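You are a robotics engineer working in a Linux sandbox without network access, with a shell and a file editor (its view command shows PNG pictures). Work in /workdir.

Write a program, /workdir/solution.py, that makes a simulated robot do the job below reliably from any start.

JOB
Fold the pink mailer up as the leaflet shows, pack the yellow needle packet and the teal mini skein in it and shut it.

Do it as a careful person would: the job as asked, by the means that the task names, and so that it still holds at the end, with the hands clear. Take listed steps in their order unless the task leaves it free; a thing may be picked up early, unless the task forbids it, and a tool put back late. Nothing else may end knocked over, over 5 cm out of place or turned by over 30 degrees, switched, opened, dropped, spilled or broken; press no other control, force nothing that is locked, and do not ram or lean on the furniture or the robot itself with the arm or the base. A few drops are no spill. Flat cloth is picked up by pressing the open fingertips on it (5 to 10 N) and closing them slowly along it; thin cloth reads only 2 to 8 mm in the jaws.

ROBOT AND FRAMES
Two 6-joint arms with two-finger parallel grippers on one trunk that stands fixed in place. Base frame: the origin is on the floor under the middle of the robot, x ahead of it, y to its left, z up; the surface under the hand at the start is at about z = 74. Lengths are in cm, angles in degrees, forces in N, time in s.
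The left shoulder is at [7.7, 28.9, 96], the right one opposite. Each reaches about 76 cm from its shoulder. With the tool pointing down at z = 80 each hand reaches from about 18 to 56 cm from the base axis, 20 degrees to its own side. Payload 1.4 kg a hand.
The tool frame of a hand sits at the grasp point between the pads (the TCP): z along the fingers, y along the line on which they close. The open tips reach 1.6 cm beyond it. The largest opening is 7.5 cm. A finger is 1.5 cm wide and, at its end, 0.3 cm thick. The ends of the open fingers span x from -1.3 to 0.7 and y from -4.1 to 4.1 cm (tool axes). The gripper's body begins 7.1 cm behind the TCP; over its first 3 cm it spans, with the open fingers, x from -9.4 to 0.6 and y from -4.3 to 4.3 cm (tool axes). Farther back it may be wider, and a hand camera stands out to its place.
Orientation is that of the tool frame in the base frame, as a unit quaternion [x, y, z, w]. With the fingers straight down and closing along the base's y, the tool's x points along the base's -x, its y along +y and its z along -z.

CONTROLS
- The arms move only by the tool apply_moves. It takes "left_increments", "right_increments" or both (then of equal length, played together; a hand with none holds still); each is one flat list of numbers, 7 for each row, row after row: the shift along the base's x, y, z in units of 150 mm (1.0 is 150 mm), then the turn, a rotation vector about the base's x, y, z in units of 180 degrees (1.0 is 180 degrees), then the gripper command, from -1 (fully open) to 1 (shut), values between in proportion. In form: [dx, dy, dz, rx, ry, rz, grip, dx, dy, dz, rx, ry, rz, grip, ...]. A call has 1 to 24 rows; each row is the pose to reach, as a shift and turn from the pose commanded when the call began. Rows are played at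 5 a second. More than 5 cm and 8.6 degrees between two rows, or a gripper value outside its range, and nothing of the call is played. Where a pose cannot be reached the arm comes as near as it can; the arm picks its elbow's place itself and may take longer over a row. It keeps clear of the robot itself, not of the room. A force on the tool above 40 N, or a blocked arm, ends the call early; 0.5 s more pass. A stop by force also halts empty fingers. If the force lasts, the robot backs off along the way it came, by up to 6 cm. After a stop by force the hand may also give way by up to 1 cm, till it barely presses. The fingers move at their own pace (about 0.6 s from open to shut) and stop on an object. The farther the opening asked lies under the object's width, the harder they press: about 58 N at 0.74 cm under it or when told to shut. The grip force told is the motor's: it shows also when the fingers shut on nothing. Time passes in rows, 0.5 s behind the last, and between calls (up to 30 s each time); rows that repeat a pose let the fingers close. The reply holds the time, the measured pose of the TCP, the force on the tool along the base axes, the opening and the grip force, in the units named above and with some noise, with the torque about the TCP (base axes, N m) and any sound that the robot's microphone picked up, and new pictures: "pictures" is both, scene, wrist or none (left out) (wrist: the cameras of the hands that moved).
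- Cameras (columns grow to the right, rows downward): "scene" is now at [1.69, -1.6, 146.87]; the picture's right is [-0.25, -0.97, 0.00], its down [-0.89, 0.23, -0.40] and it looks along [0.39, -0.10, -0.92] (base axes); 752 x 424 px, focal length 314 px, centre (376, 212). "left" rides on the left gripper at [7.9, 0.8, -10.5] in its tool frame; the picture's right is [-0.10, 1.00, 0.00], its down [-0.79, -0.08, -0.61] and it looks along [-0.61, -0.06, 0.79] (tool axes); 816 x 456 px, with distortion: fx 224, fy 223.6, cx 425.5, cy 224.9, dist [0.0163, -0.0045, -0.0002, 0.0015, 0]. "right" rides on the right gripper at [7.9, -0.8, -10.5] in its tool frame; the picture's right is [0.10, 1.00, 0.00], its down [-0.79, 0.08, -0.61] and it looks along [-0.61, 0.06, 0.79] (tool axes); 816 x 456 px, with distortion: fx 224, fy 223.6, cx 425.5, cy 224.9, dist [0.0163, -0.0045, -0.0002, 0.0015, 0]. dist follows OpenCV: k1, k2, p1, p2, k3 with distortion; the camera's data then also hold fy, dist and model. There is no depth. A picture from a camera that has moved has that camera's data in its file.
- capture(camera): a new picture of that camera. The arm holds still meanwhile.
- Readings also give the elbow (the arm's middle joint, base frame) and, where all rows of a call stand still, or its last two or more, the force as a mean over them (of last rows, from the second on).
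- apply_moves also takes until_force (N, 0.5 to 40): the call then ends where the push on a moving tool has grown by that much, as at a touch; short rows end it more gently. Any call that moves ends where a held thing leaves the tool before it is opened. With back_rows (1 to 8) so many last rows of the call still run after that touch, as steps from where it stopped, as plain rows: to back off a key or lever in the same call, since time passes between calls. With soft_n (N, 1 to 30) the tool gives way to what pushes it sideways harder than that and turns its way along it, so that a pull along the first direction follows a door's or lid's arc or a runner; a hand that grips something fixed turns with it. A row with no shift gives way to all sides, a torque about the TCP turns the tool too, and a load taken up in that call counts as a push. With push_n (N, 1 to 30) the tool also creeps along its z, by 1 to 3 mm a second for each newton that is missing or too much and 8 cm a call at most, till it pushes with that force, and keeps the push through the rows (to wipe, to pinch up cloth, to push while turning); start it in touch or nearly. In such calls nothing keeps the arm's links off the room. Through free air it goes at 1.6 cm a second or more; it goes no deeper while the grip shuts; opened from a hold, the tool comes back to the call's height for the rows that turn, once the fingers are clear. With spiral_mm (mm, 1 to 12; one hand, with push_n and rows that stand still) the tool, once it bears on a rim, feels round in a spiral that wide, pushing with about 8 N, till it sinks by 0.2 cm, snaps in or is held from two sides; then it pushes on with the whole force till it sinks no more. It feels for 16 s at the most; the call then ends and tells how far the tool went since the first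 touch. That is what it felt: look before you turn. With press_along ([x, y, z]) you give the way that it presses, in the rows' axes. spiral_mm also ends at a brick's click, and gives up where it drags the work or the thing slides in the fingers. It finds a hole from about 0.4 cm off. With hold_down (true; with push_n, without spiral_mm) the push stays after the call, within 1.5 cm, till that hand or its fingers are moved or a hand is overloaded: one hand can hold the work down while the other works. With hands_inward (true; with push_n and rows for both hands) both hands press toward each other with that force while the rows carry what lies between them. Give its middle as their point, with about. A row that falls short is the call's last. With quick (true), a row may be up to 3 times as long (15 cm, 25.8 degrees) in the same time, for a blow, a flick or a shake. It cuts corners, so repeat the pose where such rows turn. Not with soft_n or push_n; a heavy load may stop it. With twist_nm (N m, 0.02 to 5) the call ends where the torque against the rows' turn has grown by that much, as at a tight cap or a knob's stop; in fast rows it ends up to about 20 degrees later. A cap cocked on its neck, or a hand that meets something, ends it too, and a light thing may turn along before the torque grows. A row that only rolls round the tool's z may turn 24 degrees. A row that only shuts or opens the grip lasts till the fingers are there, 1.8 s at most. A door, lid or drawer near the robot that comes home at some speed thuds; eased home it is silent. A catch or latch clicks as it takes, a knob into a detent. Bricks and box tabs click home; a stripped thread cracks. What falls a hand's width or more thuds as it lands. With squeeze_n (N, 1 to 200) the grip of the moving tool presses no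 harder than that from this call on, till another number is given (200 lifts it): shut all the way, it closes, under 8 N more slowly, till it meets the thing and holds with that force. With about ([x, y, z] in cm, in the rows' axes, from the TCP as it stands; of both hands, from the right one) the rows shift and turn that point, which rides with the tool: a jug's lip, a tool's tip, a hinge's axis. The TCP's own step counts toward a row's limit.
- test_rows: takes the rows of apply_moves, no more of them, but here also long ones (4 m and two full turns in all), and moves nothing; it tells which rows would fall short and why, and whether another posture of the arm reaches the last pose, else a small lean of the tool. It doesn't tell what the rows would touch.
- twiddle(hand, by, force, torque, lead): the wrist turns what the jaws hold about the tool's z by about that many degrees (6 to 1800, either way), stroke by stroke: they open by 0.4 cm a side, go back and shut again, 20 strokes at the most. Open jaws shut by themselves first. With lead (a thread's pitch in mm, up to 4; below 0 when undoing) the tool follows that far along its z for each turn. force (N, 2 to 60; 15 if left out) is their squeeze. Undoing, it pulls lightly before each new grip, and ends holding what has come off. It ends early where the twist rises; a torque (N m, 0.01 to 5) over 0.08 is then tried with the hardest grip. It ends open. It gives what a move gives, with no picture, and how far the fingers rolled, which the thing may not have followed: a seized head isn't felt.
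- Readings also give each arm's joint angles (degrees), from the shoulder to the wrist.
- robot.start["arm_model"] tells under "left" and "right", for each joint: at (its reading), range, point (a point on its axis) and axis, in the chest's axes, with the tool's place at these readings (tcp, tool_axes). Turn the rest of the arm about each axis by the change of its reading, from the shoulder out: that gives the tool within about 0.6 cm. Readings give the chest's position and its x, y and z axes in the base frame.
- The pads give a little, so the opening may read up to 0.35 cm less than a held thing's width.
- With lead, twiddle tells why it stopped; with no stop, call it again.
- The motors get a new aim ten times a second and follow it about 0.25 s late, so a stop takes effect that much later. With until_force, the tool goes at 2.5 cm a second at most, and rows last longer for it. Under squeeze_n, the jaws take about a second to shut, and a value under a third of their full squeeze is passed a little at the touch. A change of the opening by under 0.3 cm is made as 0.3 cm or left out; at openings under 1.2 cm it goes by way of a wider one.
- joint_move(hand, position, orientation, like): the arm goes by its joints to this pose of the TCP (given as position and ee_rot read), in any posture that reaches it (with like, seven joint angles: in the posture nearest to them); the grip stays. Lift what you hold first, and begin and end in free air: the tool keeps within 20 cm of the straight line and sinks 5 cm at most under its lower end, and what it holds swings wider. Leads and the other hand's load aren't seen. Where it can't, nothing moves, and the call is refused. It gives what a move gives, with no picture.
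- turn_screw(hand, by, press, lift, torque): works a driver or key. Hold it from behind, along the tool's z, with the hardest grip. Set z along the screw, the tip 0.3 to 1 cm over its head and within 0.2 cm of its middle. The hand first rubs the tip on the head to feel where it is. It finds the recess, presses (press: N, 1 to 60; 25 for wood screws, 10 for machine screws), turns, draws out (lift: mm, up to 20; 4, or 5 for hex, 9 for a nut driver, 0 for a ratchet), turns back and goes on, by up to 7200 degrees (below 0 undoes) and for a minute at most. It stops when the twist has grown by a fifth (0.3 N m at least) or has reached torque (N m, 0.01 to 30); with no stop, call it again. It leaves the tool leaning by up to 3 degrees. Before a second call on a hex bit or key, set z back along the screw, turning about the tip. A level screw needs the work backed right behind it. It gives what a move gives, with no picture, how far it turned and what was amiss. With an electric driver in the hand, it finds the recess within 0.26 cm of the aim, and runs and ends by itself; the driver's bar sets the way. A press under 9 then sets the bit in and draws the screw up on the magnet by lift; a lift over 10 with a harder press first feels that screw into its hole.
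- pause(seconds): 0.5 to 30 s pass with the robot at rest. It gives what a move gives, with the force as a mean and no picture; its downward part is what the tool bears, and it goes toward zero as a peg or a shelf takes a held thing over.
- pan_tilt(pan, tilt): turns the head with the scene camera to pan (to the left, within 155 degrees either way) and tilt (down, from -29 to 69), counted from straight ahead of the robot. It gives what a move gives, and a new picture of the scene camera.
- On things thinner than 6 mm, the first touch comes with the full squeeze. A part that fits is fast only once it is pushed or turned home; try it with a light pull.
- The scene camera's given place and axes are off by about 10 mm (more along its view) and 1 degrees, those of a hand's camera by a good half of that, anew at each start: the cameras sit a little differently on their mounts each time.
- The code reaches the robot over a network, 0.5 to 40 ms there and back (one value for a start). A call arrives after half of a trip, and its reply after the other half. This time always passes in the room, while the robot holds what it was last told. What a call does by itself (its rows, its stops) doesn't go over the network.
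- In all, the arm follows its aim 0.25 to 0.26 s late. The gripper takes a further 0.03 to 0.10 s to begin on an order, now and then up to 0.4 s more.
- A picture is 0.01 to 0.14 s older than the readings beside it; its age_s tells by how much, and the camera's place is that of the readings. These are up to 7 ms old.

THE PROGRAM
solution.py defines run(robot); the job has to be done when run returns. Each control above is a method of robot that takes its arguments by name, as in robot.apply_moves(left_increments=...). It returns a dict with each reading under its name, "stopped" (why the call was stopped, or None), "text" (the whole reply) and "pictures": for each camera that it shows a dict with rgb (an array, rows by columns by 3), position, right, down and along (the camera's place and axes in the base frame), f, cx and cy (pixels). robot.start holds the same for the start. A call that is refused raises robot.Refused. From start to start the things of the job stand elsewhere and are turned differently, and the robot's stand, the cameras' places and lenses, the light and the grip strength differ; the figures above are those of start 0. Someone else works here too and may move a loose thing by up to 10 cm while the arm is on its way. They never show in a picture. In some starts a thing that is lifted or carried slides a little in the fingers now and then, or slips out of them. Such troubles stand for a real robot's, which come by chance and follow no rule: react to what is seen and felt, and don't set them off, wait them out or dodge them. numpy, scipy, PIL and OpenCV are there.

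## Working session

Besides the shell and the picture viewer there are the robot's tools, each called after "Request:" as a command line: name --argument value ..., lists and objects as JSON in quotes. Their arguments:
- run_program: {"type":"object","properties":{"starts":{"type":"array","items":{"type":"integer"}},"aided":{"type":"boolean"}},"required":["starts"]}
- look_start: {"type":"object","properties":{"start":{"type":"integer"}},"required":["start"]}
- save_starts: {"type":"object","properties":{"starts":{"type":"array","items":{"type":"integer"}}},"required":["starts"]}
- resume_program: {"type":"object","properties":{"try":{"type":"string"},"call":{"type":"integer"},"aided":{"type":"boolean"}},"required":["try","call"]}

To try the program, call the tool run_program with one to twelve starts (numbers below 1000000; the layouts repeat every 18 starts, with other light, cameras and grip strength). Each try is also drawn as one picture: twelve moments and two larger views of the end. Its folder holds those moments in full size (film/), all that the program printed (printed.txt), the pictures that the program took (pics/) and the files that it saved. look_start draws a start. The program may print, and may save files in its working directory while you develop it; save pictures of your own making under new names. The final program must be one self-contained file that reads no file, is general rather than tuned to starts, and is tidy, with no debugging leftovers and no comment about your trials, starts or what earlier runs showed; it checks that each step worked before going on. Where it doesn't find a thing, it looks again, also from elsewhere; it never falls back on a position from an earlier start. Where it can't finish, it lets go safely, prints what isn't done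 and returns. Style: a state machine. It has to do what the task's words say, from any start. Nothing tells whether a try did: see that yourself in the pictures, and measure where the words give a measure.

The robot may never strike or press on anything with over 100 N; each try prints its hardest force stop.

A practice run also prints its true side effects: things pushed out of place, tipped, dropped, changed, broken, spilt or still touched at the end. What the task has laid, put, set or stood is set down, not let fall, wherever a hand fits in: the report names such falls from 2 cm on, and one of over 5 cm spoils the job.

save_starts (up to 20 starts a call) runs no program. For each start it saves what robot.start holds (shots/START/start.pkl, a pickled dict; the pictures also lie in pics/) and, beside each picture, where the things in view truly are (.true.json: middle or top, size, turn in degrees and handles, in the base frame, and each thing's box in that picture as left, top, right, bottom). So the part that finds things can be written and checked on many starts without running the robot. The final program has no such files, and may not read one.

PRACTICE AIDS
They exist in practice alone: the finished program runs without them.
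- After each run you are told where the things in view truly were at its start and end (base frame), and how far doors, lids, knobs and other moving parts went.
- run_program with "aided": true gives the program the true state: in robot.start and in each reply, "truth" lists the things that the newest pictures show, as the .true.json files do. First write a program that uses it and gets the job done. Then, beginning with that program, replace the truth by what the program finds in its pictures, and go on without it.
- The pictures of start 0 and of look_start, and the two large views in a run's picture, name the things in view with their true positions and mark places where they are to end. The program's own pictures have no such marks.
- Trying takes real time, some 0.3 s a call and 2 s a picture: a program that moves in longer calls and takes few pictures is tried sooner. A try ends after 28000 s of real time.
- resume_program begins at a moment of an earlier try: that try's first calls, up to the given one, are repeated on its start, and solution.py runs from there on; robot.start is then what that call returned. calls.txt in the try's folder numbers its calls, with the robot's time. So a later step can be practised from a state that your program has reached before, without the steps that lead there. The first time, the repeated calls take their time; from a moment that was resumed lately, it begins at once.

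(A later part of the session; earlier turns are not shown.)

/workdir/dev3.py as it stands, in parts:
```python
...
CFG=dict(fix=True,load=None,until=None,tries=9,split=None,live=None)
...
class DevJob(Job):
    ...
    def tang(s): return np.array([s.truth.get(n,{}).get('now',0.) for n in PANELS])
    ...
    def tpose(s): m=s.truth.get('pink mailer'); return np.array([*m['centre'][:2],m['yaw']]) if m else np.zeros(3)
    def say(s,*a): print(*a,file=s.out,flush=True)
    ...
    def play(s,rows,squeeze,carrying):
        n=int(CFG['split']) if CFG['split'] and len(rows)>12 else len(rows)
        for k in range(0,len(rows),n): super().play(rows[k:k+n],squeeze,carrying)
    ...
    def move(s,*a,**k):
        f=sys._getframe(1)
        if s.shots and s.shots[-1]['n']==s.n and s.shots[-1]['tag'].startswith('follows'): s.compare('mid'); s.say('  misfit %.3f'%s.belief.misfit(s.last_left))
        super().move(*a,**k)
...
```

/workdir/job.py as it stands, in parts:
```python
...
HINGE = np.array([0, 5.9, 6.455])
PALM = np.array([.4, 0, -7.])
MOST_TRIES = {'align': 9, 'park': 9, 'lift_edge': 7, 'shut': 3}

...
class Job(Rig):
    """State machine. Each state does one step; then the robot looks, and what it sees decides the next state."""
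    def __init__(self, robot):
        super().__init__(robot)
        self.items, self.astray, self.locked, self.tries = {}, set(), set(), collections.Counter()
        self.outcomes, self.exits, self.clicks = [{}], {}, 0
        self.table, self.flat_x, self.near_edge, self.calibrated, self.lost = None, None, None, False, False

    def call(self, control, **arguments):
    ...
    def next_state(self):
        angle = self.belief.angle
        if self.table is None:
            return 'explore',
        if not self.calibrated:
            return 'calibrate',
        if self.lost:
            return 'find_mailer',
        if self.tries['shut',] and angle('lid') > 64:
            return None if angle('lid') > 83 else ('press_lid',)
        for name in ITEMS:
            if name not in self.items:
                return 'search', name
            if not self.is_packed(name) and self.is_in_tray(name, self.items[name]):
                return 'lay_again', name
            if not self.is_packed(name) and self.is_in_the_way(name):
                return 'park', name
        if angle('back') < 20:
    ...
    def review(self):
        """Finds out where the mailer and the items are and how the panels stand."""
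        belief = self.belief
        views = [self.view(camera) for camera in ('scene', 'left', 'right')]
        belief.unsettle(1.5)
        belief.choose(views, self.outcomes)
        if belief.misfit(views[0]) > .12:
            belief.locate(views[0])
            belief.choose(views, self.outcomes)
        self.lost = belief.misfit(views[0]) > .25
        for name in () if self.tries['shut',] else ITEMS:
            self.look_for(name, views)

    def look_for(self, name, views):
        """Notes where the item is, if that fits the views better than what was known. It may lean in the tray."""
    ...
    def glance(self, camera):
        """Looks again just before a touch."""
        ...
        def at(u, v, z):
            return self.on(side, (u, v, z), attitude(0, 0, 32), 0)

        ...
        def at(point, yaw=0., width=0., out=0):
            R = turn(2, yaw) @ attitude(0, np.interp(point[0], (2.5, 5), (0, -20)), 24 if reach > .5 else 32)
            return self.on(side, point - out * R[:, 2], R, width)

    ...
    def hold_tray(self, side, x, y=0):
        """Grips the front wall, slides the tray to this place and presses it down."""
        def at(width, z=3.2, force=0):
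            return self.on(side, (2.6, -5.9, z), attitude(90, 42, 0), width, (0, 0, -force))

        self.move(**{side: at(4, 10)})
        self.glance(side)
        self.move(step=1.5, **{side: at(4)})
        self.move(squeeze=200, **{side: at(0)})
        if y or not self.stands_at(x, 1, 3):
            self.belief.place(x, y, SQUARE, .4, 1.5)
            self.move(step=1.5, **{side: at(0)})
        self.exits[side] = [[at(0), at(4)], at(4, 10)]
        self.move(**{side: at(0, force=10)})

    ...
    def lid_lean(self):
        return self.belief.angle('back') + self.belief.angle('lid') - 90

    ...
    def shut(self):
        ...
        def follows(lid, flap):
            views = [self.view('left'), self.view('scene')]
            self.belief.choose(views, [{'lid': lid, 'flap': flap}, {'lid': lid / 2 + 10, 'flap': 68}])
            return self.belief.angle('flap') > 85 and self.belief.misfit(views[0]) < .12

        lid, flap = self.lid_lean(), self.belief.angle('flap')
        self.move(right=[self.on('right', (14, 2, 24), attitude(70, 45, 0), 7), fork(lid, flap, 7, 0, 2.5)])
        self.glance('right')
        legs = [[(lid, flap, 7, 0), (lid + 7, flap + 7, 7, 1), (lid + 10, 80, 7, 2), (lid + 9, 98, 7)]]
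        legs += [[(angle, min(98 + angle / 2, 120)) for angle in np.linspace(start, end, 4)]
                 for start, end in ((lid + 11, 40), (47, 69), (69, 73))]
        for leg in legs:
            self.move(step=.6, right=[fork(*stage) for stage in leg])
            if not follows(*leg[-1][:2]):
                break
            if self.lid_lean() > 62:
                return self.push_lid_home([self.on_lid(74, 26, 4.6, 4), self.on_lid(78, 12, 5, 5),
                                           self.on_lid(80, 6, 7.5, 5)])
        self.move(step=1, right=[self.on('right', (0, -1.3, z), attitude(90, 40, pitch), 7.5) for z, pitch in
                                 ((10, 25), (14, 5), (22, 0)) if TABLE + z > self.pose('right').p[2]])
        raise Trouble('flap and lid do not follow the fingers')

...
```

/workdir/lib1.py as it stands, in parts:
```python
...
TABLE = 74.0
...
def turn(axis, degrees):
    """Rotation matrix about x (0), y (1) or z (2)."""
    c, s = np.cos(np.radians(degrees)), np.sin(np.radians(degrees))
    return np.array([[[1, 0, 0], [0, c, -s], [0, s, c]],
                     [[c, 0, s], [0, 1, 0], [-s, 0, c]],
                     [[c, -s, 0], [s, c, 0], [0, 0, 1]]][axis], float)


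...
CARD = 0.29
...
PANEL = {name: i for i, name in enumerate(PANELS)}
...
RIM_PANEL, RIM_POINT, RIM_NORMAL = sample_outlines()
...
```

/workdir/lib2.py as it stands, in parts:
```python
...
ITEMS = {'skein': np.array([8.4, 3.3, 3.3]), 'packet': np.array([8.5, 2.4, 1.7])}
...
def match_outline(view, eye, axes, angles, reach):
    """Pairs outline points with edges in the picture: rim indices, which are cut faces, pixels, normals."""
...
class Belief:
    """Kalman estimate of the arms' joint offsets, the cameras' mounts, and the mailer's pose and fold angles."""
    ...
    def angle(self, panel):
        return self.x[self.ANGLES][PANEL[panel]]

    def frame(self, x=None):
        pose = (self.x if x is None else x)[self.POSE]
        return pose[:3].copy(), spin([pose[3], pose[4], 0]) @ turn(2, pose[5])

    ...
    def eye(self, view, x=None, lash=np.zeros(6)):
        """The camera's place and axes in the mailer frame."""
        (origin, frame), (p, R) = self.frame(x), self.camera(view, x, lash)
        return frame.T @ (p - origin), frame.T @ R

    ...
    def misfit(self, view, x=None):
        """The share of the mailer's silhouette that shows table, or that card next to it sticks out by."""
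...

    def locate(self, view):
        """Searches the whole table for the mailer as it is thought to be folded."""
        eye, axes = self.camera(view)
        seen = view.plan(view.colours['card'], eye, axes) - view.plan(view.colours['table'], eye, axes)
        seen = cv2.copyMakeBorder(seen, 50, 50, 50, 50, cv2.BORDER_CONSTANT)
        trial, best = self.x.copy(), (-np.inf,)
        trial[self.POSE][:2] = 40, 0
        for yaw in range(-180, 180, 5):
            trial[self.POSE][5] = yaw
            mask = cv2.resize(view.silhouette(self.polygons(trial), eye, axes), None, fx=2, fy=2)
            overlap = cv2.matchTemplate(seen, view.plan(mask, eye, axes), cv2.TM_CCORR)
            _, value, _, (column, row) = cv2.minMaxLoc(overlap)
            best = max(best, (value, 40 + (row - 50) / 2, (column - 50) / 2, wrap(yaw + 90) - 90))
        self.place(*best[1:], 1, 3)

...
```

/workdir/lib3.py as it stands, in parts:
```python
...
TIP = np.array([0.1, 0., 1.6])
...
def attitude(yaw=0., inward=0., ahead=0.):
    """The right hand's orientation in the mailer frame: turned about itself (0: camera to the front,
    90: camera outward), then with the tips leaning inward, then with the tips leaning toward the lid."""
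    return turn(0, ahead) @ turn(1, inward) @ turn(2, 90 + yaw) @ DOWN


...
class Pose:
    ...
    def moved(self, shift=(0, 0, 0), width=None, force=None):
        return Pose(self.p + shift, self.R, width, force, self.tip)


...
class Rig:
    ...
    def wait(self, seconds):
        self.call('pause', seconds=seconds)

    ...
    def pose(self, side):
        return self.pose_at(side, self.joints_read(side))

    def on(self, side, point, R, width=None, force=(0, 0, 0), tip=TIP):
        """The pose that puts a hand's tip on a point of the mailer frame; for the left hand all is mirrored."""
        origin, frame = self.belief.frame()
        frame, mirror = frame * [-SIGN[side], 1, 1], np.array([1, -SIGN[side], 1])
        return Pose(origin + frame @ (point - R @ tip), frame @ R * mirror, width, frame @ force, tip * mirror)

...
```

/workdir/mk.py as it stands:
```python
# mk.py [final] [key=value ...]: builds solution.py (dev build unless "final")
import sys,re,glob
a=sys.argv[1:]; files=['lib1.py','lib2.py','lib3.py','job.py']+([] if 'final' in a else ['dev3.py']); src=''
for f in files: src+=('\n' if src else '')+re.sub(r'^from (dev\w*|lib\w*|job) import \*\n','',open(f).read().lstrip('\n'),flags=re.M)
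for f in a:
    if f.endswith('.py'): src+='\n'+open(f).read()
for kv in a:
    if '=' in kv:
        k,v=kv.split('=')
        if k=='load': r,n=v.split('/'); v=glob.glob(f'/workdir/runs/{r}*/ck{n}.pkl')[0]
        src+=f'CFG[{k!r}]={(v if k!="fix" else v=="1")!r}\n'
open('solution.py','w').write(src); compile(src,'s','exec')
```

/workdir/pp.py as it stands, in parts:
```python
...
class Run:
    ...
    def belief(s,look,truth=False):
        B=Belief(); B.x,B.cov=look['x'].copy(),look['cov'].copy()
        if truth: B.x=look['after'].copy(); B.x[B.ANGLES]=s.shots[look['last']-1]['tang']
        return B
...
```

```bash
cd /workdir && python3 - <<'E'
def rep(f,a,b):
    s=open(f).read(); assert s.count(a)==1,(f,a,s.count(a)); open(f,'w').write(s.replace(a,b))
rep('lib2.py',"""    def locate(self, view):
""","""    def flap_is_tucked(self, views):
        \"\"\"Whether the front wall's cut edge shows under a lowered lid, as it does if the flap hangs behind it.\"\"\"
        angles, count = self.x[self.ANGLES].copy(), 0
        angles[PANEL['flap']] = 120
        for view in views:
            i, cut, _, _ = match_outline(view, *self.eye(view), angles, 3)
            count += np.sum(cut[:, 0] & (RIM_PANEL[i] == PANEL['front']) & (abs(RIM_POINT[i, 0]) < 7))
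        return self.angle('lid') > 62 and count > 2.4 * len(views)

    def locate(self, view):
""")
rep('job.py',"""        if self.tries['shut',] and angle('lid') > 64:
""","""        if self.tucked:
""")
rep('job.py',"""        self.table, self.flat_x, self.near_edge, self.calibrated, self.lost = None, None, None, False, False
""","""        self.table, self.flat_x, self.near_edge = None, None, None
        self.calibrated, self.lost, self.tucked = False, False, False
""")
rep('job.py',"""        for name in () if self.tries['shut',] else ITEMS:
            self.look_for(name, views)
""","""        if self.tries['shut',]:
            self.tucked = belief.flap_is_tucked(views)
        else:
            for name in ITEMS:
                self.look_for(name, views)
""")
rep('job.py',"""            return self.belief.angle('flap') > 85 and self.belief.misfit(views[0]) < .12
""","""            if self.belief.angle('lid') > 62:
                return self.belief.flap_is_tucked(views)
            fits = min(map(self.belief.misfit, views)) < .12
            return fits and self.belief.angle('flap') > 85 and self.lid_lean() < lid + 10
""")
rep('job.py',"""        legs = [[(lid, flap, 7, 0), (lid + 7, flap + 7, 7, 1), (lid + 10, 80, 7, 2), (lid + 9, 98, 7)]]
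""","""        give = min(5 + 6 * self.tries['shut',], 20)
        legs = [[(lid, flap, 7, 0), (lid + .7 * give, flap + 7, 7, 1), (lid + give, 80, 7, 2), (lid + give - 1, 98, 7)]]
""")
rep('job.py',"((lid + 11, 40), (47, 69), (69, 73))","((lid + give + 1, 40), (47, 69), (69, 73))")
rep('job.py',"if self.lid_lean() > 62:\n                return self.push","if self.belief.angle('lid') > 62:\n                return self.push")
rep('job.py',"'lift_edge': 7, 'shut': 3}","'lift_edge': 7}")
rep('job.py',"""        self.move(**{side: at(4, 10)})
        self.glance(side)
""","""        beside = self.on(side, (13, -8, 11), attitude(60, 35, 0), 4)
        self.move(**{side: [beside, at(4, 10)]})
        self.glance(side)
""")
E
cat > exp/abort.py <<'E'
_t=Belief.flap_is_tucked; _n=[0]
def _f(s,views):
    r=_t(s,views)
    if len(views)==2:
        _n[0]+=1
        if _n[0]<=int(CFG.get('aborts',1)): return False
    return r
Belief.flap_is_tucked=_f
E
for r in runs/128_start7[1-6] runs/130_start83; do echo $r $(grep -E '^== .* shut' $r/log.txt | cut -c1-120); done; cat sm.sh; python3 mk.py exp/abort.py fix=0 load=130_start83/476 aborts=2
```

```text
runs/128_start71 == 510 shut [ 37. 0.5 -89. ] front=90 back=89 lid=-3 flap=56 RW=95 LW=94 t=1093
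runs/128_start72 == 483 shut [ 36.2 0.3 -89. ] front=90 back=89 lid=-8 flap=63 RW=95 LW=92 t=994
runs/128_start73 == 468 shut [ 36.6 0.6 -91. ] front=90 back=89 lid=-3 flap=59 RW=94 LW=95 t=975
runs/128_start74 == 500 shut [ 36.1 0.7 -88. ] front=90 back=89 lid=-4 flap=59 RW=94 LW=92 t=1012
runs/128_start75 == 470 shut [ 36.7 0.3 -90. ] front=90 back=89 lid=-6 flap=60 RW=95 LW=93 t=970
runs/128_start76 == 450 shut [ 37.1 0.5 -90. ] front=90 back=89 lid=-6 flap=60 RW=95 LW=93 t=954
runs/130_start83 == 476 shut [ 37.2 0.1 -85. ] front=90 back=89 lid=-2 flap=55 RW=92 LW=91 t=985
#!/bin/bash
# sm.sh RUN...: only what is out of the ordinary (repeated states, troubles, BAD estimates), plus the last line
for d in $(for r in "$@"; do ls -d runs/$r*; done); do echo "#### $d"; python3 - $d/log.txt <<'P'
import sys,re,os
L=[re.sub(r' +',' ',re.sub(r' t=\d+','',l.rstrip())).replace('[ ','[') for l in open(sys.argv[1]) if not re.match(r' \d',l)]
B=[]
for l in L:
    if l.startswith('=='): B.append([l])
    elif B and not(l.startswith(' glance') or l.startswith(' calibrate')): B[-1].append(l)
key=lambda b:re.sub(r'^== \d+ ([^\[]*)\[.*',r'\1',b[0]).strip()
keys=[key(b) for b in B]; out=[]
for b,k in zip(B,keys):
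    odd=os.environ.get('ALL') or keys.count(k)>1 and k!='align' or any(re.search('BAD|cut short|!|CRASH|Not done|Could not',l) for l in b[1:]) or b is B[-1]
    if odd: out.append('\n'+' '.join(b).replace('== ','').replace(' review err',' ~').replace('the force on the tool passed its limit at','')[:int(os.environ.get('W',230))]+'\n')
    else: out.append(b[0].split()[1]+':'+k[:4]+k.partition(' ')[2][:1]+' ')
print(''.join(out).replace('\n\n','\n').strip())
P
done
```

Request:
resume_program --try "130_start83" --call 476 --aided true

```text
start 83: the program ran to its end; ended at 1252 s after 160 calls; force stops 0; side effects: none; picture: runs/131_start83/film.png
truly, at the start (base frame, cm): pink mailer middle [45.9, 5.2, 74.1], turned -154.0 degrees; yellow needle packet middle [40.9, -27.5, 74.8], turned -150.0 degrees; pink mailer inside top [46.1, 4.8, 74.3], turned -154.0 degrees; teal mini skein middle [41.2, 26.1, 75.7], turned -36.0 degrees; pink mailer right inner wall middle [28.4, -3.2, 74.1], turned to 0.0 degrees (shut 90.0, open 0.0); pink mailer right wall top middle [31.5, -1.7, 74.1], turned to 0.0 degrees (shut 90.0, open 0.0); pink mailer right outer wall middle [34.6, -0.2, 74.1], turned to -0.0 degrees (shut 90.0, open 0.0); pink mailer right back ear middle [39.3, -7.9, 74.1], turned to 0.0 degrees (shut 90.0, open 0.0); pink mailer right front ear middle [31.6, 8.2, 74.1], turned to -0.0 degrees (shut 90.0, open 0.0); pink mailer right lid wing middle [44.2, -15.6, 74.1], turned to 0.0 degrees (shut 90.0, open 0.0); pink mailer back wall middle [49.8, -3.0, 74.1], turned to -0.0 degrees (shut 90.0, open 0.0); pink mailer front wall middle [42.0, 13.3, 74.1], turned to 0.0 degrees (shut 90.0, open 0.0); pink mailer lid middle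 [53.6, -11.0, 74.1], turned to -0.0 degrees (shut 90.0, open 0.0); pink mailer tuck flap middle [57.3, -18.7, 74.1], turned to -0.0 degrees (shut 90.0, open 0.0); pink mailer left back ear middle [60.2, 2.2, 74.1], turned to 0.0 degrees (shut 90.0, open 0.0); pink mailer left outer wall middle [57.2, 10.6, 74.1], turned to -0.0 degrees (shut 90.0, open 0.0)
truly, at the end (base frame, cm): pink mailer middle [35.7, 0.2, 74.1], turned -90.0 degrees; yellow needle packet middle [34.9, -2.4, 75.1], turned 178.0 degrees; pink mailer inside top [36.1, 0.2, 74.3], turned -90.0 degrees; teal mini skein middle [36.3, 3.6, 76.0], turned 15.0 degrees; pink mailer right lid wing middle [39.5, -7.9, 86.4], turned to 92.1 degrees (shut 90.0, open 0.0); pink mailer right wall top middle [35.6, -8.8, 80.5], turned to 89.3 degrees (shut 90.0, open 0.0); pink mailer left wall top middle [35.7, 9.2, 80.4], turned to 91.8 degrees (shut 90.0, open 0.0); pink mailer left lid wing middle [39.6, 8.3, 86.4], turned to 91.3 degrees (shut 90.0, open 0.0); pink mailer left outer wall middle [35.7, 9.6, 77.3], turned to 89.6 degrees (shut 90.0, open 0.0); pink mailer right outer wall middle [35.6, -9.2, 77.3], turned to 89.6 degrees (shut 90.0, open 0.0); pink mailer left inner wall middle [35.7, 8.8, 77.3], turned to 87.5 degrees (shut 90.0, open 0.0); pink mailer right inner wall middle [35.6, -8.4, 77.4], turned to 90.0 degrees (shut 90.0, open 0.0); pink mailer tuck flap middle [39.6, 0.2, 92.9], turned to 72.0 degrees (shut 90.0, open 0.0); pink mailer lid middle [41.8, 0.2, 86.2], turned to -3.6 degrees (shut 90.0, open 0.0); pink mailer front wall middle [29.8, 0.2, 77.3], turned to 90.5 degrees (shut 90.0, open 0.0); pink mailer back wall middle [41.5, 0.2, 77.3], turned to 90.4 degrees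 (shut 90.0, open 0.0)
truly, parts that move: pink mailer right inner wall turns from 90 (shut) to 0 (open) degrees: 0 at the start, 0 to 111.9 on the way, 90 at the end; pink mailer right wall top turns from 90 (shut) to 0 (open) degrees: 0 at the start, -1.2 to 91.2 on the way, 89.3 at the end; pink mailer right outer wall turns from 90 (shut) to 0 (open) degrees: -0 at the start, -0.2 to 90 on the way, 89.6 at the end; pink mailer right back ear turns from 90 (shut) to 0 (open) degrees: 0 at the start, -9.2 to 138.8 on the way, 89.5 at the end; pink mailer right front ear turns from 90 (shut) to 0 (open) degrees: -0 at the start, -13.4 to 143.5 on the way, 89.5 at the end; pink mailer right lid wing turns from 90 (shut) to 0 (open) degrees: 0 at the start, 0 to 162.4 on the way, 92.1 at the end; pink mailer back wall turns from 90 (shut) to 0 (open) degrees: -0 at the start, -0.1 to 141.3 on the way, 90.4 at the end; pink mailer front wall turns from 90 (shut) to 0 (open) degrees: 0 at the start, 0 to 141.3 on the way, 90.5 at the end
shut was cut short: flap and lid do not follow the fingers
shut was cut short: flap and lid do not follow the fingers
shut was cut short: flap and lid do not follow the fingers
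shut was cut short: flap and lid do not follow the fingers
shut was cut short: flap and lid do not follow the fingers
Gave up at the step shut - not done: shutting the lid
```

```bash
cd /workdir && grep -E "^==|shut:|mid|review|reopen:" runs/131_start83/log.txt | cut -c1-150
```

```text
== 476 shut [ 37.2   0.1 -85. ] front=90 back=89 lid=-2 flap=55 RW=92 LW=91 t=985
 477 shut:21 R[-0. 2.9 23.1] e[-0. -0.1 0.1] f[0 -2 -1] w7.2 [37.2 0.1 -85. ] front=90 back=89 lid=-2 flap=55 RFE=90 RBE=90 RO=90 RT=90 RI=90 RW=92 LF
 480 shut:28 R[0.2 -0.1 16.6] e[0.2 -0.4 -0.2] f[0 0 2] w6.9 back=91 lid=8 flap=102 
 mid err[ 0.8 -0.3 -0.4] 
 484 shut:28 R[-0.1 -1.9 14. ] e[-0.1 1.3 2.7] f[0 -1 2] w4.7 lid=23 flap=114 stopped in row 14 (right hand): the held thing left the tool; the comm
 485 shut:28 L[-19.6 -4.3 14. ] e[0. -0.1 -0. ] f[0 -1 0] w7.5 R[-0. -3.4 11.4] e[-0. -0.2 0.1] f[-1 0 3] w4.4 [37.1 0.1 -86. ] lid=38 flap=121 
 BAD mid err[ 0.7 -0.2 0.5] flap=116/123
 489 shut:28 R[0.2 -4.5 6. ] e[0.2 -0.3 -0.3] f[-1 0 3] w4.3 lid=73 flap=120 
 mid err[ 0.7 -0.2 -0.5] lid=75/72
 493 shut:34 R[-0. -1.2 22. ] e[-0. 0.1 -0. ] f[1 -3 -1] w7.5 [34.3 0. -87. ] lid=33 flap=58 
 review err[ 0.8 -0.3 -0.8] skein[ 3.1 -0.2 -3. ] p0/22 packet[ 4. -0.2 4. ] p0/0
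== 503 reopen [ 34.3   0.  -87. ] front=89 back=91 lid=33 flap=58 RW=92 LW=91 t=1029
 511 reopen:11 R[9.6 -7.3 18. ] e[0.2 -0.6 -0.6] f[0 1 0] w7.5 
 514 reopen:13 R[4. -3.5 15.2] e[0. -0.3 -0.5] f[0 -1 0] w7.5 
 515 reopen:14 R[3.8 7.5 19.3] e[-0.2 -6.8 2.9] f[0 -3 -1] w0.2 [34.4 0.4 -87. ] back=89 lid=-13 flap=54 
 516 reopen:14 R[3.8 14.3 16.6] e[-0.2 0. 0.3] f[1 -3 1] w0.2 back=88 lid=-43 
 517 reopen:15 
 518 reopen:16 R[3.8 5.3 19.4] e[-0.2 -0.2 -0.1] f[-2 2 0] w0.2 back=89 lid=-4 
 519 reopen:17 R[19. 0.4 20. ] e[0. 0.4 -0. ] f[0 -1 -1] w5.0 flap=58 
 review err[ 0.7 -0.3 -0.7] skein[ 3.2 -1.1 -4. ] p0/22 packet[ 4.1 -1. 4. ] p0/0
== 527 shut [ 34.2   1.  -87. ] front=90 back=89 lid=-4 flap=58 RW=92 LW=91 t=1092
 528 shut:21 R[-0.2 3.5 23. ] e[-0.2 0. 0.1] f[1 -2 -1] w6.9 
 531 shut:28 R[0.1 -0.4 16.1] e[0.1 -0. -0.3] f[0 0 1] w6.9 lid=-3 flap=72 
 mid err[ 0.8 -0.3 -0.7] 
 535 shut:34 R[-0.2 -1.3 22.2] e[-0.2 -0. 0.2] f[1 0 -1] w7.5 [33.4 0.9 -88. ] lid=-5 
 review err[ 0.7 -0.3 -0.1] skein[ 4. -1. -3.] p0/22 packet[ 4.9 -1. 4. ] p0/0
== 543 shift 36.5 [ 33.4   0.9 -88. ] front=90 back=90 lid=-5 flap=72 RW=92 LW=91 t=1118
 review err[ 0.7 -0.3 0.1] packet[ 2.9 -0.3 7. ] p0/0
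== 558 shut [ 35.5   0.2 -91. ] front=90 back=90 lid=-5 flap=72 RW=92 LW=91 t=1138
 559 shut:21 R[-0.1 3. 22.2] e[-0.1 -0.1 0.1] f[1 -1 -1] w6.9 
 562 shut:28 R[0.3 -0.8 15.6] e[0.3 -0. -0.6] f[0 -2 0] w6.9 lid=-1 
 mid err[ 0.7 -0.3 0.1] flap=75/72
 566 shut:34 R[-0.1 -1.3 22.1] e[-0.1 -0. 0.1] f[1 1 -1] w7.5 [34.3 0.1 -92. ] lid=-4 
 review err[ 0.8 -0.3 -0.2] skein[ 2.3 -0.4 -9. ] p0/22 packet[ 4.2 -0.3 8. ] p0/0
== 574 shut [ 34.3   0.1 -92. ] front=90 back=90 lid=-4 flap=72 RW=92 LW=91 t=1162
 575 shut:21 R[0.3 2.6 21.9] e[0.3 -0.1 -0.1] f[0 -2 -1] w6.9 
 578 shut:28 R[0.4 -1.2 15.5] e[0.4 -0.1 -0.4] f[1 0 1] w6.9 [34. 0.1 -92. ] lid=-1 
 mid err[ 0.8 -0.3 -0.4] 
 582 shut:34 R[-0.2 -1.3 22.1] e[-0.2 -0. 0.1] f[1 1 0] w7.5 [32.7 0.2 -94. ] lid=-4 
 review err[ 0.8 -0.3 0.5] skein[ 3.8 -0.5 -8. ] p0/22 packet[ 5.9 -0.3 10. ] p0/0
== 590 shift 36.5 [ 32.7   0.2 -94. ] front=90 back=90 lid=-4 flap=72 RW=92 LW=91 t=1187
 review err[ 0.8 -0.3 0.1] packet[ 2.8 -0.5 6. ] p0/0
== 605 shut [ 35.6   0.4 -90. ] front=91 back=90 lid=-4 flap=72 RW=92 LW=91 t=1207
 606 shut:21 R[-0. 2.6 21.6] e[-0. 0. -0.3] f[1 -2 0] w6.9 
 609 shut:28 R[0.2 -1.2 15.3] e[0.2 0.1 -0.5] f[0 0 1] w6.9 [35.3 0.4 -90. ] lid=-2 
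 mid err[ 0.8 -0.3 -0.1] 
 613 shut:34 R[-0.1 -1.3 22.2] e[-0.1 0. 0.2] f[0 1 -1] w7.5 [33.7 0.3 -92. ] lid=-4 
 review err[ 0.8 -0.3 0.2] skein[ 2.9 -0.6 -10. ] p0/22 packet[ 4.8 -0.4 8. ] p0/0
== 621 shift 36.5 [ 33.7   0.3 -92. ] front=91 back=90 lid=-4 flap=72 RW=92 LW=91 t=1232
 review err[ 0.7 -0.3 -0.4] packet[ 2.8 -0.3 6. ] p0/0
== end 636 [ 35.7   0.2 -90. ] base=0 front=90 back=90 lid=-4 flap=72 RFE=90 RBE=90 RO=90 RT=89 RI=90 RW=92 LFE=90 LBE=90 LO=90 LT=92 LI=88 LW=91 t=12
```

```bash
cd /workdir && cat > exp/leg.py <<'E'
def _play(s,rows,squeeze,carrying):
    f=sys._getframe(1)
    while f and f.f_code.co_name!='shut': f=f.f_back
    fine=f and 'leg' in f.f_locals and f.f_locals['leg'] in f.f_locals['legs'][:int(CFG.get('legs',1))] and s.arms['right'].aim.p[2]<TABLE+20
    if not fine: return Job.play(s,rows,squeeze,carrying)
    n=int(CFG.get('every',2))
    for k in range(0,len(rows),n):
        Job.play(s,rows[k:k+n],squeeze,carrying); A=s.tang(); o,F=s.belief.frame(); P=s.pose('right'); w=s.reading['right_grip_width']
        l=A[PANEL['lid']]+A[PANEL['back']]-90; fl=A[PANEL['flap']]; c=HINGE+turn(0,l)@[0,0,11.43]
        a,b=[F.T@(P.p+P.R@(TIP+[0,sg*w/2,0])-o)-c for sg in(1,-1)]; a=turn(0,l+fl).T@a; b=turn(0,l).T@b
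        s.say(f'  fine lid={l:.0f} flap={fl:.0f} d={a[2]:.1f} gap={a[1]:.1f} rear behind={b[1]:.1f} above={b[2]:.1f} w={w:.1f} x={s.tpose()[0]:.1f}')
DevJob.play=_play
_step=DevJob.step; _c=[0]
def _s(s,state):
    _c[0]+=1
    if _c[0]>int(CFG.get('steps',99)): raise Done
    _step(s,state)
DevJob.step=_s
E
sed -i "s/give = min(5 + 6 \* self.tries\['shut',\], 20)/give = 10/" job.py; python3 mk.py exp/leg.py fix=0 load=131_start83/527 steps=1
```

```text
(no output)
```

Request:
resume_program --try "131_start83" --call 527 --aided true

```text
start 83: the program ran to its end; ended at 1148 s after 34 calls; force stops 0; side effects: none; picture: runs/132_start83/film.png
truly, at the start (base frame, cm): pink mailer middle [45.9, 5.2, 74.1], turned -154.0 degrees; yellow needle packet middle [40.9, -27.5, 74.8], turned -150.0 degrees; pink mailer inside top [46.1, 4.8, 74.3], turned -154.0 degrees; teal mini skein middle [41.2, 26.1, 75.7], turned -36.0 degrees; pink mailer right inner wall middle [28.4, -3.2, 74.1], turned to 0.0 degrees (shut 90.0, open 0.0); pink mailer right wall top middle [31.5, -1.7, 74.1], turned to 0.0 degrees (shut 90.0, open 0.0); pink mailer right outer wall middle [34.6, -0.2, 74.1], turned to -0.0 degrees (shut 90.0, open 0.0); pink mailer right back ear middle [39.3, -7.9, 74.1], turned to 0.0 degrees (shut 90.0, open 0.0); pink mailer right front ear middle [31.6, 8.2, 74.1], turned to -0.0 degrees (shut 90.0, open 0.0); pink mailer right lid wing middle [44.2, -15.6, 74.1], turned to 0.0 degrees (shut 90.0, open 0.0); pink mailer back wall middle [49.8, -3.0, 74.1], turned to -0.0 degrees (shut 90.0, open 0.0); pink mailer front wall middle [42.0, 13.3, 74.1], turned to 0.0 degrees (shut 90.0, open 0.0); pink mailer lid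 middle [53.6, -11.0, 74.1], turned to -0.0 degrees (shut 90.0, open 0.0); pink mailer tuck flap middle [57.3, -18.7, 74.1], turned to -0.0 degrees (shut 90.0, open 0.0); pink mailer left back ear middle [60.2, 2.2, 74.1], turned to 0.0 degrees (shut 90.0, open 0.0); pink mailer left outer wall middle [57.2, 10.6, 74.1], turned to -0.0 degrees (shut 90.0, open 0.0)
truly, at the end (base frame, cm): pink mailer left wall top middle [35.9, 10.2, 80.4], turned to 91.8 degrees (shut 90.0, open 0.0); pink mailer right wall top middle [36.0, -7.8, 80.5], turned to 89.3 degrees (shut 90.0, open 0.0); pink mailer left outer wall middle [35.8, 10.5, 77.3], turned to 89.6 degrees (shut 90.0, open 0.0); pink mailer right outer wall middle [36.0, -8.2, 77.3], turned to 89.6 degrees (shut 90.0, open 0.0); pink mailer left lid wing middle [35.9, 9.3, 77.9], turned to 91.3 degrees (shut 90.0, open 0.0); pink mailer left inner wall middle [35.9, 9.8, 77.3], turned to 87.6 degrees (shut 90.0, open 0.0); pink mailer right lid wing middle [36.0, -6.9, 77.9], turned to 92.2 degrees (shut 90.0, open 0.0); pink mailer right inner wall middle [36.0, -7.5, 77.4], turned to 90.1 degrees (shut 90.0, open 0.0); pink mailer lid middle [35.9, 1.2, 80.2], turned to 91.1 degrees (shut 90.0, open 0.0); pink mailer front wall middle [30.0, 1.1, 77.3], turned to 89.2 degrees (shut 90.0, open 0.0); pink mailer tuck flap middle [30.3, 1.1, 77.2], turned to 88.5 degrees (shut 90.0, open 0.0)
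truly, parts that move: pink mailer right inner wall turns from 90 (shut) to 0 (open) degrees: 0 at the start, 0 to 90.1 on the way, 90.1 at the end; pink mailer right wall top turns from 90 (shut) to 0 (open) degrees: 0 at the start, 0 to 89.8 on the way, 89.3 at the end; pink mailer right outer wall turns from 90 (shut) to 0 (open) degrees: -0 at the start, -0 to 89.6 on the way, 89.6 at the end; pink mailer right back ear turns from 90 (shut) to 0 (open) degrees: 0 at the start, 0 to 0 on the way, 0 at the end; pink mailer right front ear turns from 90 (shut) to 0 (open) degrees: -0 at the start, -0 to -0 on the way, -0 at the end; pink mailer right lid wing turns from 90 (shut) to 0 (open) degrees: 0 at the start, 0 to 92.4 on the way, 92.2 at the end; pink mailer back wall turns from 90 (shut) to 0 (open) degrees: -0 at the start, -0 to 91.2 on the way, 91.2 at the end; pink mailer front wall turns from 90 (shut) to 0 (open) degrees: 0 at the start, 0 to 90.2 on the way, 89.2 at the end
Done: the mailer is folded, packed and shut.
```

```bash
cd /workdir && grep -E "^==|fine|mid" runs/132_start83/log.txt | cut -c1-150
```

```text
== 527 shut [ 34.2   1.  -87. ] front=90 back=89 lid=-4 flap=58 RW=92 LW=91 t=1093
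  fine lid=-5 flap=58 d=5.3 gap=1.0 rear behind=2.9 above=3.3 w=6.9 x=34.2
  fine lid=-5 flap=64 d=4.5 gap=0.6 rear behind=3.1 above=2.1 w=6.9 x=34.2
  fine lid=-4 flap=66 d=4.3 gap=0.5 rear behind=3.2 above=1.7 w=6.9 x=34.2
  fine lid=0 flap=71 d=4.2 gap=0.5 rear behind=3.0 above=0.5 w=6.9 x=34.2
  fine lid=4 flap=76 d=3.8 gap=0.4 rear behind=2.9 above=-0.7 w=6.9 x=34.2
  fine lid=8 flap=85 d=3.7 gap=0.4 rear behind=2.7 above=-1.9 w=6.9 x=34.2
  fine lid=9 flap=97 d=3.5 gap=0.4 rear behind=2.8 above=-2.8 w=6.9 x=34.2
  fine lid=9 flap=101 d=3.6 gap=0.4 rear behind=2.8 above=-3.1 w=6.9 x=34.2
 mid err[ 0.8 -0.3 -0.6] 
 mid err[ 0.8 -0.2 0.5] 
 BAD mid err[ 0.7 -0.3 -0.8] flap=120/110
== end 561 [ 35.9   1.2 -90. ] base=0 front=89 back=91 lid=91 flap=88 RFE=90 RBE=90 RO=90 RT=89 RI=90 RW=92 LFE=90 LBE=90 LO=90 LT=92 LI=88 LW=91 t=11
```

```bash
cd /workdir && cat > exp/sweep.py <<'E'
PLANS={'A':lambda l,f:[(l,f,7,0),(l+7,f+7,7,1),(l+10,80,7,2),(l+9,98,7)],
       'B':lambda l,f:[(l,f,7,0),(l+7,f+7,7,1),(l+12,80,6,2),(l+14,98,5)],
       'C':lambda l,f:[(l,f,7,0),(l+7,f+7,7,1),(l+14,78,5.5,2),(l+18,98,4.8)]}
def _shut(s):
    def fork(lid, flap, width=None, force=3, height=0., dv=0):
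        pitch = np.interp(lid, (-10, 5, 20, 40, 69), (-5, -14, -4, 13, 42))
        normal, crease = turn(0, lid)[:, 1], HINGE + turn(0, lid) @ [0, 0, 11.43]
        point = crease + turn(0, lid + flap) @ [0, CARD / 2, 4.3]
        R = attitude(90, np.interp(lid, (0, 40), (52, 38)), pitch)
        return s.on('right', point + [0, dv, height], R, width, (0, 0, -force), TIP + [0, width / 2, 0])
    def st():
        A=s.tang(); return A[PANEL['lid']]+A[PANEL['back']]-90,A[PANEL['flap']]
    lid,flap=st()
    s.move(right=[s.on('right', (14, 2, 24), attitude(70, 45, 0), 7), fork(lid, flap, 7, 0, 2.5)]); s.glance('right')
    for job in CFG['jobs'].split(','):
        plan,dv=job[0],float(job[1:]); lid,flap=st(); p0=s.tpose(); leg=PLANS[plan](lid,flap)
        s.move(right=fork(lid,flap,7,0,2.5,dv)); s.move(step=.6,right=[fork(*g,dv=dv) for g in leg]); s.wait(1)
        l,fl=st(); o,F=s.belief.frame(); P=s.pose('right'); w=s.reading['right_grip_width']; c=HINGE+turn(0,l)@[0,0,11.43]
        a,b=[F.T@(P.p+P.R@(TIP+[0,sg*w/2,0])-o)-c for sg in(1,-1)]; a=turn(0,l+fl).T@a; b=turn(0,l).T@b
        s.say(f'  fine {job} from {lid:.0f}/{flap:.0f} plan {leg[-1][0]:.0f}: lid={l:.0f} flap={fl:.0f} d={a[2]:.1f} gap={a[1]:.1f} rear behind={b[1]:.1f} above={b[2]:.1f} moved={s.tpose()-p0}')
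        s.move(step=1,right=[s.arms['right'].aim.moved((0,0,2),7),s.arms['right'].aim.moved((0,0,6),7.5)]); s.wait(3)
        k=Belief.POSE.start; s.belief.x[[k,k+1,k+5]]+=s.tpose()-p0
    raise Done
DevJob.shut=_shut
E
python3 mk.py exp/sweep.py fix=0 load=131_start83/527 jobs=A0,B0,C0,A.5,B.5,C.5,A1,B1,C1,C1.5,C-.5,B-.5,A-.5,C-1,B-1,A-1
```

```text
(no output)
```

Request:
resume_program --try "131_start83" --call 527 --aided true

```text
start 83: the program ran to its end; ended at 1287 s after 83 calls; force stops 0; side effects: none; picture: runs/133_start83/film.png
truly, at the start (base frame, cm): pink mailer middle [45.9, 5.2, 74.1], turned -154.0 degrees; yellow needle packet middle [40.9, -27.5, 74.8], turned -150.0 degrees; pink mailer inside top [46.1, 4.8, 74.3], turned -154.0 degrees; teal mini skein middle [41.2, 26.1, 75.7], turned -36.0 degrees; pink mailer right inner wall middle [28.4, -3.2, 74.1], turned to 0.0 degrees (shut 90.0, open 0.0); pink mailer right wall top middle [31.5, -1.7, 74.1], turned to 0.0 degrees (shut 90.0, open 0.0); pink mailer right outer wall middle [34.6, -0.2, 74.1], turned to -0.0 degrees (shut 90.0, open 0.0); pink mailer right back ear middle [39.3, -7.9, 74.1], turned to 0.0 degrees (shut 90.0, open 0.0); pink mailer right front ear middle [31.6, 8.2, 74.1], turned to -0.0 degrees (shut 90.0, open 0.0); pink mailer right lid wing middle [44.2, -15.6, 74.1], turned to 0.0 degrees (shut 90.0, open 0.0); pink mailer back wall middle [49.8, -3.0, 74.1], turned to -0.0 degrees (shut 90.0, open 0.0); pink mailer front wall middle [42.0, 13.3, 74.1], turned to 0.0 degrees (shut 90.0, open 0.0); pink mailer lid middle [53.6, -11.0, 74.1], turned to -0.0 degrees (shut 90.0, open 0.0); pink mailer tuck flap middle [57.3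, -18.7, 74.1], turned to -0.0 degrees (shut 90.0, open 0.0); pink mailer left back ear middle [60.2, 2.2, 74.1], turned to 0.0 degrees (shut 90.0, open 0.0); pink mailer left outer wall middle [57.2, 10.6, 74.1], turned to -0.0 degrees (shut 90.0, open 0.0)
truly, at the end (base frame, cm): pink mailer middle [31.7, 1.5, 74.1], turned -88.0 degrees; yellow needle packet middle [31.0, -1.2, 75.1], turned -180.0 degrees; pink mailer inside top [32.1, 1.5, 74.3], turned -88.0 degrees; teal mini skein middle [31.5, 4.8, 76.0], turned 8.0 degrees; pink mailer tuck flap middle [33.4, 1.5, 92.4], turned to 72.1 degrees (shut 90.0, open 0.0); pink mailer lid middle [36.8, 1.7, 86.2], turned to 6.2 degrees (shut 90.0, open 0.0); pink mailer left lid wing middle [34.2, 9.7, 85.9], turned to 91.3 degrees (shut 90.0, open 0.0); pink mailer right lid wing middle [34.8, -6.5, 85.9], turned to 92.1 degrees (shut 90.0, open 0.0); pink mailer left wall top middle [31.4, 10.5, 80.4], turned to 91.8 degrees (shut 90.0, open 0.0); pink mailer left outer wall middle [31.4, 10.8, 77.3], turned to 89.6 degrees (shut 90.0, open 0.0); pink mailer left front ear middle [28.1, 10.4, 77.2], turned to 89.5 degrees (shut 90.0, open 0.0); pink mailer left inner wall middle [31.4, 10.1, 77.3], turned to 87.5 degrees (shut 90.0, open 0.0); pink mailer right wall top middle [32.0, -7.5, 80.5], turned to 89.4 degrees (shut 90.0, open 0.0); pink mailer back wall middle [37.6, 1.7, 77.3], turned to 90.8 degrees (shut 90.0, open 0.0); pink mailer right inner wall middle [32.0, -7.2, 77.4], turned to 90.0 degrees (shut 90.0, open 0.0); pink mailer front wall middle [25.8, 1.3, 77.3], turned to 89.7 degrees (shut 90.0, open 0.0)
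truly, parts that move: pink mailer right inner wall turns from 90 (shut) to 0 (open) degrees: 0 at the start, 0 to 90 on the way, 90 at the end; pink mailer right wall top turns from 90 (shut) to 0 (open) degrees: 0 at the start, 0 to 89.5 on the way, 89.4 at the end; pink mailer right outer wall turns from 90 (shut) to 0 (open) degrees: -0 at the start, -0 to 89.6 on the way, 89.6 at the end; pink mailer right back ear turns from 90 (shut) to 0 (open) degrees: 0 at the start, 0 to 0 on the way, 0 at the end; pink mailer right front ear turns from 90 (shut) to 0 (open) degrees: -0 at the start, -0 to -0 on the way, -0 at the end; pink mailer right lid wing turns from 90 (shut) to 0 (open) degrees: 0 at the start, 0 to 92.3 on the way, 92.1 at the end; pink mailer back wall turns from 90 (shut) to 0 (open) degrees: -0 at the start, -0 to 90.8 on the way, 90.8 at the end; pink mailer front wall turns from 90 (shut) to 0 (open) degrees: 0 at the start, 0 to 89.7 on the way, 89.7 at the end
```

```bash
cd /workdir && grep -E "fine|CRASH|short" runs/133_start83/log.txt | cut -c1-150
```

```text
  fine A0 from -5/58 plan 4: lid=8 flap=102 d=3.7 gap=0.3 rear behind=2.7 above=-3.1 moved=[0. 0. 0.]
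  fine B0 from -3/72 plan 11: lid=11 flap=103 d=4.5 gap=0.4 rear behind=0.1 above=-2.5 moved=[0. 0. 0.]
  fine C0 from -2/72 plan 16: lid=19 flap=100 d=4.2 gap=0.5 rear behind=0.1 above=-2.5 moved=[ 0.  -0.1  0. ]
  fine A.5 from 5/72 plan 14: lid=18 flap=104 d=3.7 gap=0.3 rear behind=2.6 above=-3.7 moved=[0. 0. 0.]
  fine B.5 from 6/72 plan 20: lid=21 flap=104 d=4.1 gap=0.5 rear behind=0.4 above=-2.8 moved=[0. 0. 0.]
  fine C.5 from 5/72 plan 23: lid=24 flap=103 d=4.2 gap=0.4 rear behind=0.1 above=-2.7 moved=[0. 0. 0.]
  fine A1 from 6/72 plan 15: lid=21 flap=105 d=2.8 gap=0.4 rear behind=3.3 above=-3.9 moved=[0. 0. 0.]
  fine B1 from 6/72 plan 20: lid=24 flap=105 d=3.1 gap=0.4 rear behind=1.2 above=-2.9 moved=[0.1 0.  0. ]
  fine C1 from 6/72 plan 24: lid=24 flap=106 d=4.0 gap=0.3 rear behind=0.4 above=-3.0 moved=[0.3 0.  0. ]
  fine C1.5 from 6/72 plan 24: lid=38 flap=90 d=0.8 gap=-0.4 rear behind=2.8 above=-3.5 moved=[ 1.3 -0.1  1. ]
  fine C-.5 from 7/72 plan 25: lid=32 flap=94 d=3.9 gap=0.5 rear behind=0.1 above=-2.4 moved=[ 0.  0. -1.]
  fine B-.5 from 7/72 plan 21: lid=25 flap=96 d=4.3 gap=0.5 rear behind=0.0 above=-2.4 moved=[0. 0. 0.]
  fine A-.5 from 7/72 plan 16: lid=16 flap=100 d=5.3 gap=0.4 rear behind=1.2 above=-3.3 moved=[0. 0. 0.]
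  fine C-1 from 7/72 plan 25: lid=32 flap=90 d=4.2 gap=0.6 rear behind=-0.1 above=-2.0 moved=[-0.2  0.   0. ]
  fine B-1 from 7/72 plan 21: lid=28 flap=93 d=4.3 gap=0.6 rear behind=-0.0 above=-2.3 moved=[-0.1  0.   0. ]
  fine A-1 from 7/72 plan 16: lid=10 flap=72 d=5.9 gap=-3.4 rear behind=0.1 above=-3.4 moved=[0. 0. 0.]
```

```bash
cd /workdir && python3 - <<'E'
def rep(f,a,b):
    s=open(f).read(); assert s.count(a)==1,(f,a,s.count(a)); open(f,'w').write(s.replace(a,b))
rep('job.py',"""        give = 10
        legs = [[(lid, flap, 7, 0), (lid + .7 * give, flap + 7, 7, 1), (lid + give, 80, 7, 2), (lid + give - 1, 98, 7)]]
""","""        legs = [[(lid, flap, 7, 0), (lid + 7, flap + 7, 7, 1), (lid + 12, max(flap + 12, 80), 6, 2), (lid + 14, 98, 5)]]
""")
rep('job.py',"((lid + give + 1, 40), (47, 69), (69, 73))","((lid + 16, 40), (47, 69), (69, 73))")
E
cat > exp/bias.py <<'E'
_g=DevJob.glance; _done=[0]
def _gl(s,side):
    _g(s,side)
    if s.state==('shut',) and not _done[0]:
        _done[0]=1; s.belief.x[Belief.SHIFT['right']]-=[float(CFG.get('dv',0)),0,float(CFG.get('dz',0))]
DevJob.glance=_gl
E
cat > sh.sh <<'E'
#!/bin/bash
for d in $(for r in "$@"; do ls -d runs/$r*; done); do echo "## $d"; grep -E "^==|shut:2[5-9]|shut:3|push_lid_home:1|cut short|CRASH" $d/log.txt | sed -E 's/ +/ /g; s/ (RFE|RBE|RO|RT|RI|LFE|LBE|LO|LT|LI|base|front)=[0-9-]+//g; s/L\[[^R]*//; s/e\[[^]]*\] //' | cut -c1-110; done
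E
chmod +x sh.sh; python3 mk.py exp/bias.py fix=0 load=128_start72/483 dv=-.8
```

```text
(no output)
```

Request:
resume_program --try "128_start72" --call 483 --aided true

```text
start 72: the program ran to its end; ended at 1095 s after 63 calls; force stops 0; side effects: none; picture: runs/134_start72/film.png
truly, at the start (base frame, cm): pink mailer middle [27.7, -2.9, 74.1], turned -114.0 degrees; yellow needle packet middle [43.3, -32.3, 74.8], turned 119.0 degrees; pink mailer inside top [28.0, -3.0, 74.3], turned -114.0 degrees; teal mini skein middle [28.7, 20.0, 75.7], turned -19.0 degrees; pink mailer left outer wall middle [32.8, 8.5, 74.1], turned to -0.0 degrees (shut 90.0, open 0.0); pink mailer left wall top middle [34.3, 11.7, 74.1], turned to -0.0 degrees (shut 90.0, open 0.0); pink mailer right lid wing middle [39.7, -19.9, 74.1], turned to 0.0 degrees (shut 90.0, open 0.0); pink mailer right back ear middle [31.0, -17.1, 74.1], turned to 0.0 degrees (shut 90.0, open 0.0); pink mailer left inner wall middle [35.7, 14.8, 74.1], turned to -0.0 degrees (shut 90.0, open 0.0); pink mailer left back ear middle [40.6, 4.0, 74.1], turned to 0.0 degrees (shut 90.0, open 0.0); pink mailer left front ear middle [24.3, 11.4, 74.1], turned to -0.0 degrees (shut 90.0, open 0.0); pink mailer back wall middle [35.9, -6.6, 74.1], turned to -0.0 degrees (shut 90.0, open 0.0); pink mailer front wall middle [19.4, 0.9, 74.1], turned to 0.0 degrees (shut 90.0, open 0.0); pink mailer right wall top middle [21.0, -17.4, 74.1], turned to 0.0 degrees (shut 90.0, open 0.0); pink mailer lid middle [44.0, -10.3, 74.1], turned to -0.0 degrees (shut 90.0, open 0.0); pink mailer right outer wall middle [22.5, -14.3, 74.1], turned to -0.0 degrees (shut 90.0, open 0.0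)
truly, at the end (base frame, cm): pink mailer right wall top middle [36.1, -9.3, 80.5], turned to 88.8 degrees (shut 90.0, open 0.0); pink mailer left wall top middle [36.0, 8.8, 80.4], turned to 90.9 degrees (shut 90.0, open 0.0); pink mailer right outer wall middle [36.1, -9.6, 77.3], turned to 89.6 degrees (shut 90.0, open 0.0); pink mailer left outer wall middle [36.0, 9.1, 77.3], turned to 89.6 degrees (shut 90.0, open 0.0); pink mailer right inner wall middle [36.1, -8.9, 77.4], turned to 90.5 degrees (shut 90.0, open 0.0); pink mailer right lid wing middle [36.2, -8.2, 77.9], turned to 95.0 degrees (shut 90.0, open 0.0); pink mailer left inner wall middle [36.0, 8.4, 77.3], turned to 88.5 degrees (shut 90.0, open 0.0); pink mailer left lid wing middle [36.1, 7.9, 77.9], turned to 92.5 degrees (shut 90.0, open 0.0); pink mailer lid middle [36.1, -0.2, 80.2], turned to 91.5 degrees (shut 90.0, open 0.0); pink mailer front wall middle [30.1, -0.3, 77.3], turned to 89.4 degrees (shut 90.0, open 0.0); pink mailer tuck flap middle [30.4, -0.3, 77.2], turned to 88.1 degrees (shut 90.0, open 0.0); pink mailer back wall middle [41.9, -0.2, 77.3], turned to 90.8 degrees (shut 90.0, open 0.0); mailer leaflet middle [72.1, -6.1, 87.3], turned -92.0 degrees
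truly, parts that move: pink mailer left outer wall turns from 90 (shut) to 0 (open) degrees: -0 at the start, -0.2 to 90.2 on the way, 89.6 at the end; pink mailer left wall top turns from 90 (shut) to 0 (open) degrees: -0 at the start, -1.2 to 98.3 on the way, 90.9 at the end; pink mailer right lid wing turns from 90 (shut) to 0 (open) degrees: 0 at the start, 0 to 159.1 on the way, 95 at the end; pink mailer right back ear turns from 90 (shut) to 0 (open) degrees: 0 at the start, -12.4 to 139.9 on the way, 89.5 at the end; pink mailer left inner wall turns from 90 (shut) to 0 (open) degrees: -0 at the start, -0 to 107.1 on the way, 88.5 at the end; pink mailer left back ear turns from 90 (shut) to 0 (open) degrees: 0 at the start, -1 to 140.6 on the way, 89.5 at the end; pink mailer left front ear turns from 90 (shut) to 0 (open) degrees: -0 at the start, -14.8 to 142.3 on the way, 89.5 at the end; pink mailer back wall turns from 90 (shut) to 0 (open) degrees: -0 at the start, -0.1 to 142 on the way, 90.8 at the end
shut was cut short: flap and lid do not follow the fingers
Done: the mailer is folded, packed and shut.
```

```bash
cd /workdir && ./sh.sh 134; python3 mk.py exp/bias.py fix=0 load=128_start72/483 dv=.8
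```

```text
## runs/134_start72
== 483 shut [ 36.2 0.3 -89. ] back=89 lid=-8 flap=63 RW=95 LW=92 t=994
 487 shut:27 R[-0.6 2.2 17.2] f[3 4 12] w5.4 [33.4 0.8 -89. ] t1 lid=-18 flap=80 
 491 shut:33 R[-0.1 -1.5 21.9] f[0 1 -1] w7.2 [31.2 0.9 -90. ] lid=-5 flap=63 
shut was cut short: flap and lid do not follow the fingers
== 499 shift 36.5 [ 31.2 0.9 -90. ] back=90 lid=-5 flap=63 RW=95 LW=92 t=1019
== 514 shut [ 36.1 0.2 -90. ] back=90 lid=-5 flap=63 RW=95 LW=92 t=1039
 520 shut:27 R[0.1 -0.4 16.5] f[0 0 3] w5.1 lid=8 flap=101 
 524 shut:27 R[0. -3.7 11.2] f[-1 0 4] w4.5 lid=45 flap=108 
 528 shut:27 R[0.3 -4.7 6.2] f[1 0 0] w4.5 [36.6 0. -89. ] lid=74 flap=102 stopped in row 14 (right hand): the
 529 shut:27 R[0.2 -4.7 5.9] f[0 -2 5] w4.4 
 533 push_lid_home:1 R[0.5 -1.3 6.4] f[4 -3 11] w7.5 [36.1 -0.3 -90. ] lid=91 flap=88 
== end 546 [ 36.1 -0.2 -90. ] back=91 lid=92 flap=88 RW=95 LW=92 t=1094 cpu=6
```

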